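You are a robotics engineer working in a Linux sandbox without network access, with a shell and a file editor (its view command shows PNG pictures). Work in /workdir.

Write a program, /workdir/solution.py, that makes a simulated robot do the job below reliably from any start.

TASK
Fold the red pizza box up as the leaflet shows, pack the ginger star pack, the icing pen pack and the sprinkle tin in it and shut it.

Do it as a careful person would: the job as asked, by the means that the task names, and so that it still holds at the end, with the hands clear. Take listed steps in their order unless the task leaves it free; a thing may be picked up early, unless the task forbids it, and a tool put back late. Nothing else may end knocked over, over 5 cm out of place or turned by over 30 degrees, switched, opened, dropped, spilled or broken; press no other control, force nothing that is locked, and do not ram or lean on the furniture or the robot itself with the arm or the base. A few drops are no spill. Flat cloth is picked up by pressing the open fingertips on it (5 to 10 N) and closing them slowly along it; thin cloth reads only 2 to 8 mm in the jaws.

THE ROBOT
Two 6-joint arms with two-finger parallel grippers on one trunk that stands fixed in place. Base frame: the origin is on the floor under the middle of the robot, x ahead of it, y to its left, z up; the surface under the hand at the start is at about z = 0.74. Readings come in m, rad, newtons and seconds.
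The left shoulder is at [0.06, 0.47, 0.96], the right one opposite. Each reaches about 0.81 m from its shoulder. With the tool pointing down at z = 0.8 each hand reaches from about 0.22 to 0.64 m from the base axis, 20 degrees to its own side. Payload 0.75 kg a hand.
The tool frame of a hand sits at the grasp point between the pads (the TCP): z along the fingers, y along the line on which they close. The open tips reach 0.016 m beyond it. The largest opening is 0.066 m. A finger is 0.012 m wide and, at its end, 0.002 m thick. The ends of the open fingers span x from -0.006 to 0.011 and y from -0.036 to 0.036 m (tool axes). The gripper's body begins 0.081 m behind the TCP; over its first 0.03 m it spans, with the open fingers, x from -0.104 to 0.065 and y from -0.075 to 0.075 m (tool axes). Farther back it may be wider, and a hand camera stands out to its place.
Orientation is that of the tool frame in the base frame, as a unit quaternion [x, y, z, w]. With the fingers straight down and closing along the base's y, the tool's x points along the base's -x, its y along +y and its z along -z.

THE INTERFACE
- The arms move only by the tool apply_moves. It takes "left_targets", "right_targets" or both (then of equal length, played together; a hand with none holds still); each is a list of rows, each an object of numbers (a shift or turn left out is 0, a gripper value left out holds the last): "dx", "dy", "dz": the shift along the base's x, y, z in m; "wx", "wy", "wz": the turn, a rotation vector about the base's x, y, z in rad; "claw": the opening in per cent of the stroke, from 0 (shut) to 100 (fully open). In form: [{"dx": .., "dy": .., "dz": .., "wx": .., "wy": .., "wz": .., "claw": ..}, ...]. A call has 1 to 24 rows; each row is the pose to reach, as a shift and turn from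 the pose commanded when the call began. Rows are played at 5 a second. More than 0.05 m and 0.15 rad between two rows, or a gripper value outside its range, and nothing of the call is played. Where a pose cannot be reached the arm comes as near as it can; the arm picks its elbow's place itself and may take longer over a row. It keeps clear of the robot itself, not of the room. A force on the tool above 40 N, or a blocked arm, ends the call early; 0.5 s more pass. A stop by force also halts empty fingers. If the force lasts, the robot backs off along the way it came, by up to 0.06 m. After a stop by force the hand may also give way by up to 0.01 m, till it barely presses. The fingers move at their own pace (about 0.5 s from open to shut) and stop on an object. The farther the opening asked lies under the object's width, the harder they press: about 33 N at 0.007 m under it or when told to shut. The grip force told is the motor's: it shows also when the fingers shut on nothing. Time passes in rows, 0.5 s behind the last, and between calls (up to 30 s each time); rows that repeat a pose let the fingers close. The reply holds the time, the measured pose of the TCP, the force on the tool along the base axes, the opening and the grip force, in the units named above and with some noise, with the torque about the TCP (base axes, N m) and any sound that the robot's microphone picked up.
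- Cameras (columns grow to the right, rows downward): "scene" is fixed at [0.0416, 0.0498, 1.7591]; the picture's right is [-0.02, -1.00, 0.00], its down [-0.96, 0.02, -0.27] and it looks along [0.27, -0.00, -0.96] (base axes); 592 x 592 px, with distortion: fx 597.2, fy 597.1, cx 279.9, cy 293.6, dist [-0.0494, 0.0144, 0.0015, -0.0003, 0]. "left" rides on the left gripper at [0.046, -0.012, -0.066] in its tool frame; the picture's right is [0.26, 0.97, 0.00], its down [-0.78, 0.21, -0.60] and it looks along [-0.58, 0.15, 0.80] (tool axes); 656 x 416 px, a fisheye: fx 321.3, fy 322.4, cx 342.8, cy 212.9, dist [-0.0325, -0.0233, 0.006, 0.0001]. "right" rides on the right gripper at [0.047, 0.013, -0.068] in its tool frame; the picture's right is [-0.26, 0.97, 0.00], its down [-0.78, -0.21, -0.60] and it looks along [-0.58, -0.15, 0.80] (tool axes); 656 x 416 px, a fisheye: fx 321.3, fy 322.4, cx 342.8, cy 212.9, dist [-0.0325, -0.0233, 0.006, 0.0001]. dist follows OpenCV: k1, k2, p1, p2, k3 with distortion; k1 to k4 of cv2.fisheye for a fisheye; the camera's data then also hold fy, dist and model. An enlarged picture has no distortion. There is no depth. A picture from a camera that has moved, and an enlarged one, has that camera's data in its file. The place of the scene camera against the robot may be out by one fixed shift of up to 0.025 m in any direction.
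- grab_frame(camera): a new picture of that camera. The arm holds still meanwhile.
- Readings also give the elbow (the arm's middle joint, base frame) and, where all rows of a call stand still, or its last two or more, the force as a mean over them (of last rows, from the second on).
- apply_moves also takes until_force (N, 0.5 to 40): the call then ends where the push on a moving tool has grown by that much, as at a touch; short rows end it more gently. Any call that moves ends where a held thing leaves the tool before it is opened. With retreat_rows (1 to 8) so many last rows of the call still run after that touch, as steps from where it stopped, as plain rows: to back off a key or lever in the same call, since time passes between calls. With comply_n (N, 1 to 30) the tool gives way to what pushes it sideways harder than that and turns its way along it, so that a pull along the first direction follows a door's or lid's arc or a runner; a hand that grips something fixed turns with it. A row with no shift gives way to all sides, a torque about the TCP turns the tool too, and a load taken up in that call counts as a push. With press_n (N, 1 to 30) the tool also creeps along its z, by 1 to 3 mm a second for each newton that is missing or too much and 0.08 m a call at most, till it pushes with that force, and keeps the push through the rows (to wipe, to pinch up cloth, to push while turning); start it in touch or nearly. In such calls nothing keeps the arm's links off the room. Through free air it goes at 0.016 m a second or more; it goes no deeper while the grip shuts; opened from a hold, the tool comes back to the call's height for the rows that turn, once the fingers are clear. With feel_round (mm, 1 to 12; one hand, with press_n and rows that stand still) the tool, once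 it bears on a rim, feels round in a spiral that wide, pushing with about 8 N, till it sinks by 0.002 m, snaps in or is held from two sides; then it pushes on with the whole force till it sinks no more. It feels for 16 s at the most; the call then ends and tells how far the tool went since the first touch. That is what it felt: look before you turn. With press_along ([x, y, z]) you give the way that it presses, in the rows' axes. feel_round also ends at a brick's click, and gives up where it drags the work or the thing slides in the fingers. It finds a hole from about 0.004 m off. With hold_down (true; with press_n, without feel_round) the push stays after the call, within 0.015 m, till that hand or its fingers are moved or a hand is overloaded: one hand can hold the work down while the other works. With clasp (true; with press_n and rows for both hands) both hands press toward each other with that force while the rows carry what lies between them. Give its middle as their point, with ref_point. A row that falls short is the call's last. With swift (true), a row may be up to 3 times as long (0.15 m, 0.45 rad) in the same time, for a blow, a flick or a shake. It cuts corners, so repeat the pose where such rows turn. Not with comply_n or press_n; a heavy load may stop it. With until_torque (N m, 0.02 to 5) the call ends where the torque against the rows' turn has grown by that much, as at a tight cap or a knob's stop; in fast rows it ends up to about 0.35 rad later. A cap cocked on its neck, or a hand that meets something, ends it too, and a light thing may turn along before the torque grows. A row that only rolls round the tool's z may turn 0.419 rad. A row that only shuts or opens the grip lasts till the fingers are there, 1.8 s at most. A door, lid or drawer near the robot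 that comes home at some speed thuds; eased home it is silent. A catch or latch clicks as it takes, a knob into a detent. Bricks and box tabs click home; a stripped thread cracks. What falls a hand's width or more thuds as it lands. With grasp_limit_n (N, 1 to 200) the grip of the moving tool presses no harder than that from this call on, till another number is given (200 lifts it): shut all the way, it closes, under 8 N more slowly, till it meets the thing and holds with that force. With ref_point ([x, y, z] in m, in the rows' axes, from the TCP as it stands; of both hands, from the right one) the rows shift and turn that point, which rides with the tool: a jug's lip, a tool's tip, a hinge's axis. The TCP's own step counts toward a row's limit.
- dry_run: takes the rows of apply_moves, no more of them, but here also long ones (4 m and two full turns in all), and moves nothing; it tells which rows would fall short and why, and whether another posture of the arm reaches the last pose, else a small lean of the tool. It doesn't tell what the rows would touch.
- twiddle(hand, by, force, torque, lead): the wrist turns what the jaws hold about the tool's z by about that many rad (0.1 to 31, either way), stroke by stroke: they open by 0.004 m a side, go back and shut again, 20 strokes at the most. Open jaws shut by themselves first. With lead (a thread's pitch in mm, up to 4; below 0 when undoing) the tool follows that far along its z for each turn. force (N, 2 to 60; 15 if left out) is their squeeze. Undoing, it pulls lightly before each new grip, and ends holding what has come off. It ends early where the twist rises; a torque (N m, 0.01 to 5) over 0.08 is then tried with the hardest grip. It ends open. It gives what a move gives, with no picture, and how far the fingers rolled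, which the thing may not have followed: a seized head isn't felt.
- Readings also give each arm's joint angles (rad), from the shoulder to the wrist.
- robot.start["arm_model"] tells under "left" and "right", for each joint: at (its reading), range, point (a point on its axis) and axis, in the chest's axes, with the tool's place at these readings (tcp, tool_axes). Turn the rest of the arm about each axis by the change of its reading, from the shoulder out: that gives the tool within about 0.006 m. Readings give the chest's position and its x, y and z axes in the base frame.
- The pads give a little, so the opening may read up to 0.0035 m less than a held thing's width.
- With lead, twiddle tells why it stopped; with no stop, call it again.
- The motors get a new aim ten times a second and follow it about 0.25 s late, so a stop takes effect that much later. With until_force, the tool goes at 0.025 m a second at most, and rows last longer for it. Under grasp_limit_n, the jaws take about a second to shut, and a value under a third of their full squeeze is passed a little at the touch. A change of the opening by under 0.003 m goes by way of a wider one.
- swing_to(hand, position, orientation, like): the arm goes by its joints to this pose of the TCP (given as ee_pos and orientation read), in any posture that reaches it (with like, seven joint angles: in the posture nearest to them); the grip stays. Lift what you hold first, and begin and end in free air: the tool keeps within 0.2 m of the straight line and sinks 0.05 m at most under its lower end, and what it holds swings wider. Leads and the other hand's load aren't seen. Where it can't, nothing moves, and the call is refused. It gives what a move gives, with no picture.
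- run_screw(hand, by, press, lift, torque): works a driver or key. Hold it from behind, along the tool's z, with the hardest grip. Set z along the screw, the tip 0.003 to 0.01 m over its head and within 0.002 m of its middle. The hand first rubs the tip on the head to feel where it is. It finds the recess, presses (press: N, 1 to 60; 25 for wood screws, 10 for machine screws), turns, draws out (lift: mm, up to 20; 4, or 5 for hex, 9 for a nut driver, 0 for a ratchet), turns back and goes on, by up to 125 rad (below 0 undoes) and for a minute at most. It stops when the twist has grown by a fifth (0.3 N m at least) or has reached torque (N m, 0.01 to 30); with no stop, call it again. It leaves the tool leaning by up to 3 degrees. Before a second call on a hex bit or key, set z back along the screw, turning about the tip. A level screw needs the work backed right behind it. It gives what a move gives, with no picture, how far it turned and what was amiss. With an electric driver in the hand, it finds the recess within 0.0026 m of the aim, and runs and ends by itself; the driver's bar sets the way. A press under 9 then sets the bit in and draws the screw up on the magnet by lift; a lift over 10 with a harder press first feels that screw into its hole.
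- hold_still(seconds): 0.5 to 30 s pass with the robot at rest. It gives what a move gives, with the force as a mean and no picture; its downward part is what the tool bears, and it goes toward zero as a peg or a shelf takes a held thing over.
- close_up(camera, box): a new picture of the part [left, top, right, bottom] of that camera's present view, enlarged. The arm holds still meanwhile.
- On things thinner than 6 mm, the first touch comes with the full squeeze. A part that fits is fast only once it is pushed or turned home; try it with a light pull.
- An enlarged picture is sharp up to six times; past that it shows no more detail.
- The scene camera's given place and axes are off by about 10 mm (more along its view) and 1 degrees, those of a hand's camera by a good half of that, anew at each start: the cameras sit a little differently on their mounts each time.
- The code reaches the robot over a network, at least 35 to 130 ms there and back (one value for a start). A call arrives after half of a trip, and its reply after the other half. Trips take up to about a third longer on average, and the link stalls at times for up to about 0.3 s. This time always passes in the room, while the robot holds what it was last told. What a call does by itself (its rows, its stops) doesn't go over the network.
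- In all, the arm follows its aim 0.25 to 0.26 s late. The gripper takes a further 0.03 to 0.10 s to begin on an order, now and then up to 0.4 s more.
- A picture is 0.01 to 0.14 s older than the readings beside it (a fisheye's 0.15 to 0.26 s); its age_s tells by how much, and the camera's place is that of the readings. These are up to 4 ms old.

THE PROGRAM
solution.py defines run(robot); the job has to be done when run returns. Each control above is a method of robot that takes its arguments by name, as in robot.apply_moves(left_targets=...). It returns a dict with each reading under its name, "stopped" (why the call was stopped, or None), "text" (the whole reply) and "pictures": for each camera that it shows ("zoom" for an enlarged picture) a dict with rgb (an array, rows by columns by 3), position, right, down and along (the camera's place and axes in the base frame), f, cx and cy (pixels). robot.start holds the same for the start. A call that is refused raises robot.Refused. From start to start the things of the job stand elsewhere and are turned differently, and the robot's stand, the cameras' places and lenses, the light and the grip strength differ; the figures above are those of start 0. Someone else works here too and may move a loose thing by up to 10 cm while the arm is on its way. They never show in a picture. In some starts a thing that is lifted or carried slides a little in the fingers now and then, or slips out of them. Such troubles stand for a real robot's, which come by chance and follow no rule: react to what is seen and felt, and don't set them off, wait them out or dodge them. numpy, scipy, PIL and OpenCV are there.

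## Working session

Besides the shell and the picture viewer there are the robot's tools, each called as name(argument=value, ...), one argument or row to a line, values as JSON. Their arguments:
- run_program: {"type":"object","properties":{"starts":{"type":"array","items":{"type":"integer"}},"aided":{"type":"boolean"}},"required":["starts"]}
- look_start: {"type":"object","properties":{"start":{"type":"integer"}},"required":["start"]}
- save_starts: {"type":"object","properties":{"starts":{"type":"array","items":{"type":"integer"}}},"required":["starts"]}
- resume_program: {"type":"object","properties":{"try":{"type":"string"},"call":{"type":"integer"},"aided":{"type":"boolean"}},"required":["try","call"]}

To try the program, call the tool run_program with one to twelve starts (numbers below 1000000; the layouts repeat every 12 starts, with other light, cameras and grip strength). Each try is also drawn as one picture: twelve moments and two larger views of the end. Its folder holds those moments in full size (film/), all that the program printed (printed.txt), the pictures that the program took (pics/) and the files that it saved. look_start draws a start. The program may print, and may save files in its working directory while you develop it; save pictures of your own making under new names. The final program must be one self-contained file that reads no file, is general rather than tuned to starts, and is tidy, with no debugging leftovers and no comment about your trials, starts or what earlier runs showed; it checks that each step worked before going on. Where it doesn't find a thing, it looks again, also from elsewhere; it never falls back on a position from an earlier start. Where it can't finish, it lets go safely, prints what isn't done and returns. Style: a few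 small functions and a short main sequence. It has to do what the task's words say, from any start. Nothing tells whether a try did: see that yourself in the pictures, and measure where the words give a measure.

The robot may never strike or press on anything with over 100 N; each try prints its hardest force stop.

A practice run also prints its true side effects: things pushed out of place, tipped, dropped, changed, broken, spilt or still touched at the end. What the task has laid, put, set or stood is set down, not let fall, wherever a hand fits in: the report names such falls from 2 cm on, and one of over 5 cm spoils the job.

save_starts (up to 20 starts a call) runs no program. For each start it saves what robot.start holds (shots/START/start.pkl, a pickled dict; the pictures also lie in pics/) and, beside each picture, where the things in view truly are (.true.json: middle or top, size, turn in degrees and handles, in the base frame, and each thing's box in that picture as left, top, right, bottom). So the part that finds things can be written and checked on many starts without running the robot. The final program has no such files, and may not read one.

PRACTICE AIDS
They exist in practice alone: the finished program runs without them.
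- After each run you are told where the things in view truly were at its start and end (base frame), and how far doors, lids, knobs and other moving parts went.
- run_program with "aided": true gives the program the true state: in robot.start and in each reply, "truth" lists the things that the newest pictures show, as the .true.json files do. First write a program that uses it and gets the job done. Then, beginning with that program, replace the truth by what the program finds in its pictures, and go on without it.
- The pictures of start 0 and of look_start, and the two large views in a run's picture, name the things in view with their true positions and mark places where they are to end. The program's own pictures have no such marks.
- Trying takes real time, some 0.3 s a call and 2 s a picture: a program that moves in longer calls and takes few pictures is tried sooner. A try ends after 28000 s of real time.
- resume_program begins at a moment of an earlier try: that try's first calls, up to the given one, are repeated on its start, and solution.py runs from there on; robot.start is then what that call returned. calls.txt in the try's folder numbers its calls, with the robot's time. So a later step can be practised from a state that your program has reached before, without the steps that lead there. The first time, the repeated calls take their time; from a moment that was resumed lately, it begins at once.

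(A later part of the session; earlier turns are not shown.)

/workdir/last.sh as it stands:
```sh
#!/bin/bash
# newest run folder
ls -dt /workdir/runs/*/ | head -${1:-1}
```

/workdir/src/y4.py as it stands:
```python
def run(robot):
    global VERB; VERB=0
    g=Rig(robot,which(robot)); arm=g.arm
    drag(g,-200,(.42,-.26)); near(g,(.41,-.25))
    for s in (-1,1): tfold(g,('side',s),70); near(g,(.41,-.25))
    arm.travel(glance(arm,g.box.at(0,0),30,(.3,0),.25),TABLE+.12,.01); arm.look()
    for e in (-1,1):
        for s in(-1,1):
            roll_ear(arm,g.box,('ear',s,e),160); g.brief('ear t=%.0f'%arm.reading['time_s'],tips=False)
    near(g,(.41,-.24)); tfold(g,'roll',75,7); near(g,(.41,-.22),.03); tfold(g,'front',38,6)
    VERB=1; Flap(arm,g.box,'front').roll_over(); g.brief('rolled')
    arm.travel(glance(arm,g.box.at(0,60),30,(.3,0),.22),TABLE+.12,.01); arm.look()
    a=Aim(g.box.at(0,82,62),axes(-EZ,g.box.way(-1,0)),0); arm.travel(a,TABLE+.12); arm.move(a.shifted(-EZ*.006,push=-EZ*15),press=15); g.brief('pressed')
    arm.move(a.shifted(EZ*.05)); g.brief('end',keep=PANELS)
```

```bash
cd /workdir; for d in $(./last.sh 2); do echo $d; cat $d/log.txt; done
```

```text
/workdir/runs/040_start9/
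began 23:04:43
dragged | 420 -238 4.1     
dragged | 408 -250 4.1     
 closed:0 b9 w62 G7, closed:0 b9 w61 G16, leant:14 b3 w51 G0, => side- t=49/39 c=1.0 | 413 -249 4.1  side-=14   
 closed:14 b5 w58 G3, closed:14 b5 w55 G6, leant:60 b4 w51 G7, => side- t=71/57 c=1.1 | 418 -249 3.9  side-=28   
 closed:28 b11 w54 G3, closed:31 b11 w52 G8, leant:85 b9 w43 G0, => side- t=91/72 c=1.1 | 420 -249 4.1  side-=41   
 ('over', 152):122 b24 w22 G0, => side- t=106/86 c=1.1 | 431 -247 4.3  side-=64   
 ('over', 166):132 b41 w30 G0,  STOP stopped in row 2 (right hand): the force on the tool passed its limit at 40 N (the readings are from after the []
 => side- t=123/100 c=1.2 | 451 -245 3.3  side-=108   
dragged | 430 -249 3.5  side-=70   
 closed:0 b6 w59 G5, closed:0 b6 w58 G12, leant:7 b5 w52 G0, => side+ t=154/123 c=0.5 | 432 -249 3.1  side+=7   
 closed:7 b8 w59 G5, leant:9 b6 w51 G0, => side+ t=174/136 c=0.5 | 434 -248 3.1  side+=9   
 closed:9 b9 w61 G5, leant:16 b6 w54 G0, => side+ t=194/150 c=0.5 | 433 -248 3.3  side+=16   
 closed:16 b10 w58 G6, leant:67 b9 w52 G0, => side+ t=212/166 c=0.5 | 434 -248 3.1  side+=32   
 ('over', 145):115 b7 w13 G0, => side+ t=231/182 c=0.5 | 419 -250 3.3  side+=59   
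 ('over', 161):128 b36 w28 G0, => side+ t=249/196 c=0.5 | 416 -251 3.9  side-=70 side+=66   
 ('over', 165):128 b36 w29 G0, => side+ t=268/211 c=0.4 | 409 -252 4.1  side+=70   
ear t=306 | 306 -232 68.1  ear--=34 side-=77 ear-+=54 side+=64   
ear t=339 | 305 -201 49.9  ear-+=49 ear+-=73 side+=70   
  STOP  ["row 13 (row 13: the arm would meet the robot's body; short by 0.016 m and 0.035 rad)"]
  STOP  ["row 1 (row 1: the arm would meet the robot's body; short by 0.011 m and 0.017 rad)"]
ear t=346 | 305 -201 49.9  side-=76   
ear t=384 | 348 -189 71.0  side-=71 ear-+=40 side+=71 ear++=70   
dragged | 407 -229 65.0  ear--=35 side-=70 ear-+=39 ear+-=72 side+=70 ear++=69   
 closed:1/0 b6 w63 G8,  STOP stopped in row 24 (right hand): the held thing left the tool; the commanded pose is now the measured one []
 leant:10/-1 b-2 w59 G0, => roll t=422/337 c=-0.2 | 409 -230 64.4  inner=-1 top=10   
 closed:11/-0 b8 w63 G9, leant:40/10 b-2 w55 G0, => roll t=444/353 c=-0.2 | 417 -238 63.8  top=18   
 closed:18/0 b7 w60 G8, leant:57/12 b5 w54 G0, => roll t=465/368 c=-0.1 | 421 -243 63.3  top=26   
 closed:28/2 b12 w58 G2, closed:32/4 b11 w54 G2, closed:36/5 b11 w51 G3, leant:81/12 b10 w42 G0, => roll t=485/384 c=0.1 | 424 -246 62.8  inner=1 top=39   
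 ('over', 147):109/10 b17 w19 G0, => roll t=504/398 c=0.3 | 433 -254 61.8  side-=66 inner=1 ear-+=40 top=55   
 ('over', 156):135/8 b34 w22 G0, => roll t=520/412 c=0.8 | 437 -257 61.1  side-=64 inner=2 ear-+=43 top=68 ear++=70   
 ('over', 166):139/8 b42 w25 G0, => roll t=538/426 c=1.1 | 443 -260 60.2  side-=63 inner=2 ear-+=45 top=72   
dragged | 410 -217 58.7  ear-+=44 top=71 ear+-=71 ear++=69   
 closed:0/72/1 b0 w64 G4, closed:0/72/1 b0 w64 G4, closed:0/74/2 b0 w62 G4, leant:8/104/4 b-0 w58 G0, => front t=580/457 c=1.2 | 417 -220 58.4  side-=62 inner=2 ear-+=45 top=72 front=1   
 closed:1/72/2 b1 w63 G2, closed:1/72/2 b1 w63 G1, closed:1/74/2 b1 w60 G5, leant:7/106/4 b0 w56 G0, => front t=601/474 c=1.2 | 425 -225 58.1  side-=61 inner=2 top=72 front=1   
 closed:1/72/2 b3 w65 G0, closed:1/72/2 b1 w62 G2, closed:1/73/2 b-2 w59 G4, leant:7/105/4 b-2 w56 G0, => front t=624/490 c=1.2 | 433 -229 58.0  side-=60 inner=2 top=72 front=1   
 closed:1/72/2 b1 w64 G0, closed:1/73/2 b1 w62 G4, closed:1/76/2 b0 w58 G1, leant:7/107/4 b-0 w55 G0, => front t=646/506 c=1.2 | 442 -235 57.4  side-=59 inner=1 top=72   
 closed:1/74/2 b4 w64 G1, closed:1/74/2 b4 w64 G2, closed:1/74/2 b-0 w59 G2, leant:7/106/4 b-1 w56 G0, => front t=666/523 c=1.2 | 443 -238 57.3  inner=1 top=73   
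 closed:1/72/2 b3 w64 G1, closed:1/75/2 b2 w62 G0, closed:1/78/2 b2 w58 G0, leant:7/108/4 b2 w56 G0, => front t=689/542 c=1.2 | 448 -243 57.0  inner=1 top=73   
  start F [-1  0 -5] | 461 -261 54.4  inner=-1 top=56 | i -0.0 176.8 50.1 o -2.7 241.2 50.5 w 64.4 G 0.0  
  ('up', 0.35) F [ 0  0 -4] | 461 -261 54.4   | i 2.1 138.2 65.5 o -1.0 202.5 65.5 w 64.4 G 0.0  
  ('up', 0.7) F [-4 -4 -1] | 461 -261 54.4   | i 3.5 96.0 69.0 o 0.5 160.3 68.8 w 64.4 G 0.0  
  ('up', 1) F [-4 -3  1] | 461 -261 54.4   | i 5.3 65.2 51.7 o 2.3 129.6 51.4 w 64.4 G 0.0  
  down F [1 0 3] | 461 -261 54.4   | i 5.4 67.8 42.1 o 2.8 128.0 41.8 w 60.3 G 0.0  
  ('in', 35) F [-5 -3  2] | 461 -261 54.4   | i 8.5 69.8 40.4 o 6.4 108.0 40.2 w 38.2 G 0.1  
  ('in', 55) F [1 0 2] | 461 -261 54.4   | i 7.2 78.2 32.2 o 5.6 107.6 32.0 w 29.4 G 0.1  
  ('in', 75) F [1 0 1] | 461 -261 54.4   | i 6.9 89.1 26.0 o 5.9 108.0 25.9 w 18.9 G 0.1  
  ('in', 90) F [0 0 1] | 461 -261 54.4   | i 5.4 97.9 23.5 o 4.9 108.6 23.5 w 10.7 G 0.0  
  squeezed F [1 0 0] | 461 -261 54.4   | i 5.3 103.0 23.2 o 5.2 104.6 23.2 w 1.6 G 0.0  
  pushed F [0 0 1] | 461 -261 54.4   | i -6.1 105.8 4.3 o -6.2 107.4 4.3 w 1.6 G 0.1  
  opened F [ 0  0 -4] | 461 -261 54.4   | i -7.3 122.0 4.5 o -5.9 92.0 4.3 w 30.0 G 0.0  
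rolled | 461 -261 54.4   | i 3.7 118.4 76.4 o 5.1 88.4 76.5 w 30.0 G 0.1  
pressed | 461 -261 54.4   | i -9.4 86.5 30.0 o -9.4 86.5 30.0 w 0.0 G 25.5  
end | 461 -261 54.4  ear--=35 side-=59 inner=-1 ear-+=45 top=56 ear+-=71 side+=70 ear++=69 | i -1.0 83.5 99.3 o -1.0 83.5 99.3 w 0.0 G 25.7  
/workdir/runs/040_start10/
began 23:04:43
dragged | 413 -252 8.6  wing-=1   
 closed:0 b5 w60 G2, closed:0 b6 w58 G7, closed:0 b5 w58 G15, leant:47 b2 w53 G5, => side- t=44/34 c=0.8 | 415 -251 8.7  side-=20   
 closed:20 b7 w56 G3, closed:20 b7 w55 G7, leant:71 b6 w48 G0, => side- t=65/51 c=0.8 | 419 -250 8.5  side-=33   
 ('over', 149):120 b17 w16 G0, => side- t=83/65 c=0.9 | 432 -247 8.7  side-=60   
 ('over', 162):135 b38 w26 G0, => side- t=101/83 c=0.9 | 439 -248 8.7  side-=68 ear-+=-1 ear--=-1   
 ('over', 165):135 b42 w29 G0, => side- t=120/98 c=1.0 | 444 -247 8.7  side-=73   
dragged | 412 -249 8.7     
 closed:0 b3 w60 G1, closed:0 b3 w58 G5, closed:0 b2 w55 G5, leant:0 b1 w50 G0, => side+ t=150/122 c=0.1 | 413 -249 8.4  side-=72   
 closed:0 b7 w61 G5, closed:-0 b7 w59 G9, leant:4 b6 w53 G0, => side+ t=171/136 c=0.1 | 415 -248 8.1  side+=4   
 closed:4 b8 w61 G2, closed:4 b8 w60 G10, leant:50 b2 w53 G2, => side+ t=192/150 c=0.1 | 409 -251 8.5  front=1 side+=21   
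 closed:21 b9 w57 G5, leant:72 b9 w50 G0, => side+ t=210/165 c=0.1 | 409 -251 8.7  side+=34   
 ('over', 147):121 b13 w14 G0, => side+ t=228/180 c=0.1 | 398 -253 8.5  side+=62   
 ('over', 164):133 b41 w30 G0, => side+ t=244/194 c=0.1 | 394 -255 8.7  side-=71 side+=70 ear++=-1 ear+-=-1   
dragged | 415 -247 8.7     
ear t=290 | 336 -224 52.3  side-=76 ear-+=2 ear--=50   
ear t=322 | 527 -117 -81.3  side-=73 side+=73 ear+-=-22 wing+=1   
```

```bash
cd /workdir && ls parts src tmp && wc -l parts/* src/dbg.py src/y4.py
```

```text
parts:
a_head.py
b_arm.py
c_box.py
d_see.py
e_calibrate.py
f_fold.py

src:
base0.py
base1.py
bot1.py
dbg.py
e1.py
e2.py
e3.py
e4.py
fold0.py
kin.py
vis0.py
x1.py
x2.py
x3.py
x4.py
x5.py
x6.py
x7.py
x7m.py
x8.py
y1.py
y2.py
y3.py
y4.py

tmp:
D.pkl
a.py
blank.png
cal1.py
cal2.py
dry.py
fing.py
fing2.py
flatfit.py
fm.npy
fr.py
lay.py
leaf.png
load.py
log.txt
m.png
q.py
rect.png
rig_10.pkl
rig_9.pkl
starts.png
ws.py
z.png
   45 parts/a_head.py
  212 parts/b_arm.py
   89 parts/c_box.py
   97 parts/d_see.py
  109 parts/e_calibrate.py
  159 parts/f_fold.py
   95 src/dbg.py
   14 src/y4.py
  820 total
```

```bash
cd /workdir && cat parts/a_head.py parts/b_arm.py parts/c_box.py
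```

```text
"""Fold the red pizza box, pack the three things into it and shut it."""
from dataclasses import dataclass, field, replace

import cv2
import numpy as np
from scipy.spatial.transform import Rotation

TABLE, CARD, JAWS = 0.74, 0.003, 0.066
EX, EY, EZ = np.eye(3)


class Failed(Exception):
    """A step could not be done."""


def vec(*values):
    return np.array(values, float)


def mm(*values):
    return vec(*values) / 1000


def unit(v):
    return v / np.linalg.norm(v, axis=-1, keepdims=True)


def rotation(v):
    return cv2.Rodrigues(np.asarray(v, float))[0]


def turn(axis, degrees):
    return rotation(axis * np.radians(degrees))


def rotvec(matrix):
    return Rotation.from_matrix(matrix).as_rotvec()


def axes(z, y):
    """The orientation with this z axis whose y axis is as near to y as can be."""
    z = unit(z)
    y = unit(y - z * (y @ z))
    return np.stack([np.cross(y, z), y, z], 1)


# ---------------------------------------------------------------- the arms

UPPER_ARM, FOREARM, HAND = vec(0.05955, 0, 0.3), 0.3, 0.2
JOINT_LOW, JOINT_HIGH = vec(-2.0, -1.2, 0.5, -2.4, 0.2, -3.0), vec(2.0, 1.17, 2.8, 2.4, 2.1, 3.0)
JOINT_SLACK = vec(5.3, 11, 8.5, 3, 3, 4.7) / 1000
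JOINT_STIFFNESS = vec(100, 240, 240, 30, 70, 15)
TIP = mm(3.7, 0, 17)
HULL = np.array([mm(x, s * y, z) for s in (1, -1) for x, y, z in [
    (25, 60, -50), (-25, 60, -50), (25, 78, -81), (-25, 78, -81), (25, 78, -111), (-25, 78, -111), (-110, 27, -81),
    (-110, 27, -130), (68, 35, -60), (68, 35, -111), (35, 35, -200), (-35, 35, -200)]]) - TIP


def forward(q):
    """TCP, tool axes and joint axes (points, directions), from the shoulder."""
    base = rotation(EZ * q[0])
    elbow = base @ rotation(EY * q[1]) @ UPPER_ARM
    fore = base @ rotation(EY * (q[1] + q[2]))
    wrist = elbow + FOREARM * fore[:, 2]
    rolled = fore @ rotation(EZ * q[3])
    tool = rolled @ rotation(EY * q[4]) @ rotation(EZ * q[5])
    points = np.array([EZ * 0, EZ * 0, elbow, wrist, wrist, wrist])
    directions = np.array([EZ, base[:, 1], base[:, 1], fore[:, 2], rolled[:, 1], tool[:, 2]])
    return wrist + HAND * tool[:, 2], tool, points, directions


def inverse(tcp, tool):
    """Joint angles for a TCP pose given from the shoulder, or None."""
    wrist, upper = tcp - HAND * tool[:, 2], np.linalg.norm(UPPER_ARM)
    cosine = (wrist @ wrist - upper ** 2 - FOREARM ** 2) / (2 * upper * FOREARM)
    if abs(cosine) >= 1:
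        return None
    bend, crook = np.arccos(cosine), np.arctan2(UPPER_ARM[0], UPPER_ARM[2])
    swing = np.arctan2(wrist[1], wrist[0])
    lift = np.arctan2(np.hypot(*wrist[:2]), wrist[2]) - np.arctan2(FOREARM * np.sin(bend), upper + FOREARM * cosine)
    rest = (rotation(EZ * swing) @ rotation(EY * (lift + bend))).T @ tool
    return vec(swing, lift - crook, bend + crook, np.arctan2(rest[1, 2], rest[0, 2]),
               np.arccos(np.clip(rest[2, 2], -1, 1)), np.arctan2(rest[2, 1], -rest[2, 0]))


@dataclass
class Aim:
    """A pose of the hand: `point` is the fingertip on the tool's +y or -y side (finger = 1, -1)
    or the middle between the tips (0), and `push` is the force to exert there."""
    point: np.ndarray
    tool: np.ndarray
    gap: float = JAWS
    finger: int = 0
    push: np.ndarray = field(default_factory=lambda: np.zeros(3))
    squeeze: float = 0.0
    rows: int = 1

    def tip(self, finger=0):
        return self.point + self.tool[:, 1] * (finger - self.finger) * self.gap / 2

    def hull(self):
        return self.tip() + HULL @ self.tool.T

    def shifted(self, by, **changes):
        return replace(self, point=self.point + by, **changes)


def between(start, end):
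    """The aims, one a row, that lead from one aim to another. The jaws go in steps of over 3 mm."""
    point, twist = start.tip(end.finger), rotvec(end.tool @ start.tool.T)
    need = max(np.linalg.norm(end.point - point) / 0.025, np.linalg.norm(twist) / 0.09)
    rows = max(end.rows, int(np.ceil(need + np.linalg.norm(end.push - start.push) / 12)))
    steps = max(int(abs(end.gap - end.squeeze - start.gap + start.squeeze) / 0.0033), 1)
    times = np.arange(1, rows + 1) / rows
    return [Aim(point + (end.point - point) * t, rotation(twist * t) @ start.tool,
                start.gap + (end.gap - start.gap) * jaws, end.finger, start.push + (end.push - start.push) * t,
                start.squeeze + (end.squeeze - start.squeeze) * jaws)
            for t, jaws in zip(times, np.round(times * steps) / steps)]


class Arm:
    """One arm with its camera. `error` holds the joints' offsets and the shifts and turns of
    the shoulder and of the camera's mount."""

    def __init__(self, robot, name):
        self.robot, self.name, self.side = robot, name, 1 if name == "left" else -1
        self.shoulder = vec(0.06, 0.47 * self.side, 0.96)
        self.error, self.mask, self.room = np.zeros(18), None, lambda points: np.ones(len(points))
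        self.reading, picture = robot.start, robot.start["pictures"][name]
        tcp, tool = self.read_pose()
        self.mount = tool.T @ (picture["position"] - tcp), tool.T @ picture_axes(picture)
        self.restart()
        self.command = self.command_for(self.aim)

    def read_pose(self):
        return vec(*self.reading[self.name + "_ee_pos"]), \
            Rotation.from_quat(self.reading[self.name + "_orientation"]).as_matrix()

    def read_joints(self):
        tcp, tool = self.read_pose()
        q = inverse(tcp - self.shoulder, tool)
        if q is None:
            q = vec(*self.reading[self.name + "_joint angles"])[[0, 1, 3, 4, 5, 6]]
            q[[0, 3, 5]] *= -self.side
        return q

    def gap(self):
        return self.reading[self.name + "_grip_width"]

    def grip(self):
        return self.reading[self.name + "_gripper_force"]

    def true_pose(self, q, error=None):
        error = self.error if error is None else error
        tcp, tool = forward(q + error[:6])[:2]
        lean = rotation(error[9:12])
        return self.shoulder + error[6:9] + lean @ tcp, lean @ tool

    def camera(self, q, error=None):
        error = self.error if error is None else error
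        tcp, tool = self.true_pose(q, error)
        return tcp + tool @ (self.mount[0] + error[12:15]), tool @ rotation(error[15:]) @ self.mount[1]

    def now(self):
        tcp, tool = self.true_pose(self.read_joints())
        return Aim(tcp + tool @ TIP, tool, min(self.gap(), JAWS))

    def joints(self, aim):
        """The joint readings at which the hand truly is at this aim, or None."""
        back = rotation(-self.error[9:12])
        q = inverse(back @ (aim.tip() - aim.tool @ TIP - self.shoulder - self.error[6:9]), back @ aim.tool)
        return None if q is None else q - self.error[:6]

    def comfort(self, *aims):
        """How well a way keeps off the joints' ends, the table, the robot's plate and tall things (1 is ample)."""
        worst = np.inf
        for aim in aims[:1] + tuple(step for start, end in zip(aims, aims[1:]) for step in between(start, end)):
            q = self.joints(aim)
            if q is None:
                return -9
            hull = np.vstack([aim.hull(), aim.tip(1) + EZ * 0.03, aim.tip(-1) + EZ * 0.03])
            room = [hull[:, 2] - TABLE - 0.005, np.maximum(hull[:, 0] - 0.19, hull[:, 2] - 0.84), self.room(hull)]
            worst = min(worst, np.min([q - JOINT_LOW, JOINT_HIGH - q]) / 0.3, np.min(room) / 0.02)
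        return worst

    def restart(self):
        """Take the measured pose as the commanded one, as the robot does after a stop."""
        self.command, self.aim = self.read_pose(), self.now()
        self.q, self.lead = self.read_joints(), np.zeros(6)

    def command_for(self, aim):
        """The pose to command: ahead of the joints by their friction and their give under weight and push."""
        tcp, _, points, directions = forward(self.q)
        torque = np.cross(directions, aim.point - self.shoulder - points) @ aim.push
        for place, weight, joints in ((points[2], 7.5, 2), (points[3], 5.8, 3), (tcp, 1.4, 6)):
            torque[:joints] += weight * np.cross(directions, place - points)[:joints, 2]
        tcp, tool = forward(self.q + self.lead + torque / JOINT_STIFFNESS)[:2]
        return tcp + self.shoulder, tool

    def advance(self, aim):
        q = self.joints(aim)
        if q is None:
            raise Failed(f"the {self.name} arm cannot reach {aim.point.round(3)}")
        self.lead = np.clip(self.lead + 6 * (q - self.q), -JOINT_SLACK, JOINT_SLACK)
        self.aim, self.q = aim, q
        self.command = self.command_for(aim)

    def move(self, *aims, press=0):
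        """Pass through the aims, pressing down with this force. False if the robot stopped on the way."""
        options = {"press_n": press, "press_along": [0, 0, -1]} if press else {}
        path = [step for start, end in zip((self.aim,) + aims, aims) for step in between(start, end)]
        for first in range(0, len(path), 24):
            rows, (start, start_tool) = [], self.command
            for aim in path[first:first + 24]:
                self.advance(aim)
                (tcp, tool), claw = self.command, np.clip(100 * (aim.gap - aim.squeeze) / JAWS, 0, 100)
                values = [*(tcp - start), *rotvec(tool @ start_tool.T), claw]
                rows.append(dict(zip(("dx", "dy", "dz", "wx", "wy", "wz", "claw"), map(float, values))))
            self.reading = self.robot.apply_moves(**{self.name + "_targets": rows}, **options)
            if self.reading["stopped"] or any("out of reach" in key for key in self.reading):
                self.restart()
                return False
        return True

    def settle(self, aim, tolerance=0.001):
        """Go to an aim in free air and trim away what the soft joints leave over."""
        for _ in range(5):
            if not self.move(aim):
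                return False
            miss = self.q - self.read_joints()
            self.q -= miss
            self.command = self.command_for(aim)
            if np.linalg.norm(self.now().point - aim.tip()) < tolerance and np.abs(miss).max() < 6 * tolerance:
                break
            self.lead = np.where(np.abs(miss) > 0.001, np.sign(miss) * JOINT_SLACK, self.lead)
        return True

    def travel(self, aim, height, tolerance=0.001):
        """Go to the aim by the joints, with the whole hand at least at this height on the way."""
        def raised(a):
            lowest = min(a.hull()[:, 2].min(), a.tip(1)[2], a.tip(-1)[2])
            return a.shifted(EZ * max(height - lowest, 0), push=EZ * 0, squeeze=a.squeeze, rows=1)

        start, end = raised(self.aim), raised(aim)
        first, last = self.joints(start), self.joints(end)
        if first is None or last is None:
            raise Failed(f"the {self.name} arm finds no way to {aim.point.round(3)}")
        count, way = int(np.abs(last - first).max() / 0.15) + 1, [start]
        for t in np.arange(1, count) / count:
            tcp, tool = self.true_pose(first + (last - first) * t)
            way.append(raised(replace(end, point=tcp + tool @ TIP, tool=tool, finger=0)))
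        return self.move(*way, end) and self.settle(aim, tolerance)

    def look(self):
        picture = self.robot.grab_frame(camera=self.name)["pictures"][self.name]
        return View(picture, self, self.read_joints())


# ---------------------------------------------------------------- the box
# Blank coordinates in mm: x across the box, y toward its front wall, the origin in the middle of its floor.

class Panel:
    """A convex piece of card that turns about a crease of its parent."""

    def __init__(self, parent, corners, pivot=(0, 0), axis=(0, 0)):
        self.parent, self.pivot, self.axis = parent, mm(*pivot, 0), vec(*axis, 0)
        self.corners = np.array([mm(x, y, 0) for x, y in corners])
        sides = np.roll(self.corners, -1, 0) - self.corners
        outward = unit(np.cross(sides, EZ))
        outward *= np.sign(outward[0] @ (self.corners[0] - self.corners.mean(0)))
        self.planes = np.vstack([EZ, -EZ, outward])
        self.offsets = np.r_[CARD / 2, CARD / 2, (outward * self.corners).sum(1)]
        rim = [(corner + side * (i + 0.5) / count, out) for corner, side, out in zip(self.corners, sides, outward)
               for count in [int(np.linalg.norm(side) / 0.004)] for i in range(count)]
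        self.rim, self.rim_normals = np.array(rim).transpose(1, 0, 2)


def cut_blank():
    def across(*half):
        return list(half) + [(-x, y) for x, y in half[::-1]]

    panels = {
        "floor": Panel(None, across((81.5, 86.6), (81.5, -86.5))),
        "front": Panel("floor", across((83, 139.5), (83, 94), (81.5, 86.6)), (0, 86.6), (1, 0)),
        "top": Panel("front", across((78.6, 146.6), (79, 139.5)), (0, 139.5), (1, 0)),
        "inner": Panel("top", across((75.2, 196.3), (78.6, 146.6)), (0, 146.6), (1, 0)),
        "back": Panel("floor", across((81.5, -86.5), (81.5, -139.5)), (0, -86.5), (-1, 0)),
        "lid": Panel("back", across((77.3, -139.5), (77.3, -302.7)), (0, -139.5), (-1, 0)),
        "flap": Panel("lid", across((72, -302.7), (60, -347)), (0, -302.7), (-1, 0))}
    for s in (1, -1):
        def own(*corners):
            return [(s * x, y) for x, y in corners]

        side = ("side", s)
        panels[side] = Panel("floor", own((81.5, 83.2), (134.7, 83.2), (134.7, -83.2), (81.5, -83.2)),
                             (81.5 * s, 0), (0, -s))
        for e in (1, -1):
            ear = own((84.3, 83.2 * e), (84.3, 142.3 * e), (122.5, 142.3 * e), (132.8, 122 * e), (132.8, 83.2 * e))
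            panels["ear", s, e] = Panel(side, ear, (0, 83.2 * e), (e, 0))
        wing = own((77.3, -146.5), (85, -148.5), (94.5, -155), (101.5, -162.5), (112, -178.5), (121.3, -195),
                   (121.3, -277.5), (77.3, -296))
        panels["wing", s] = Panel("lid", wing, (77.3 * s, 0), (0, -s))
        panels["tab", s] = Panel("inner", own((27, 196.3), (30, 199.6), (60.7, 199.6), (63.3, 196.3)))
    return panels


PANELS = cut_blank()


@dataclass
class Box:
    """Where the floor lies (x, y, yaw) and how far each crease is folded (degrees)."""
    pose: np.ndarray
    angles: dict = field(default_factory=dict)

    def frames(self):
        """For each panel, the turn and shift from blank coordinates to the base frame."""
        out = {"floor": (rotation(EZ * self.pose[2]), vec(*self.pose[:2], TABLE + CARD / 2))}
        for name, panel in list(PANELS.items())[1:]:
            spin, shift = out[panel.parent]
            fold = turn(panel.axis, self.angles.get(name, 0))
            out[name] = spin @ fold, shift + spin @ (panel.pivot - fold @ panel.pivot)
        return out

    def way(self, x, y, z=0):
        return rotation(EZ * self.pose[2]) @ vec(x, y, z)

    def at(self, x, y, z=0):
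        """The point x, y mm from the floor's middle and z mm over the table."""
        return vec(*self.pose[:2], TABLE) + self.way(x, y, z) / 1000


def cast(frames, eye, points):
    """For the rays from the eye through the points: the first panel met (-1 for none) and whether on a red face."""
    nearest, which, face = np.full(len(points), np.inf), np.full(len(points), -1), np.zeros(len(points), bool)
    for index, (name, panel) in enumerate(PANELS.items()):
        spin, shift = frames[name]
        planes = panel.planes @ spin.T
        rate = (points - eye) @ planes.T + 1e-12
        reach = (panel.offsets - planes @ (eye - shift)) / rate
        entries = np.where(rate < 0, reach, -np.inf)
        entry = entries.max(1)
        hit = (entry < np.where(rate > 0, reach, np.inf).min(1)) & (entry > 0) & (entry < nearest)
        nearest[hit], which[hit], face[hit] = entry[hit], index, entries.argmax(1)[hit] < 2
    return which, face
```

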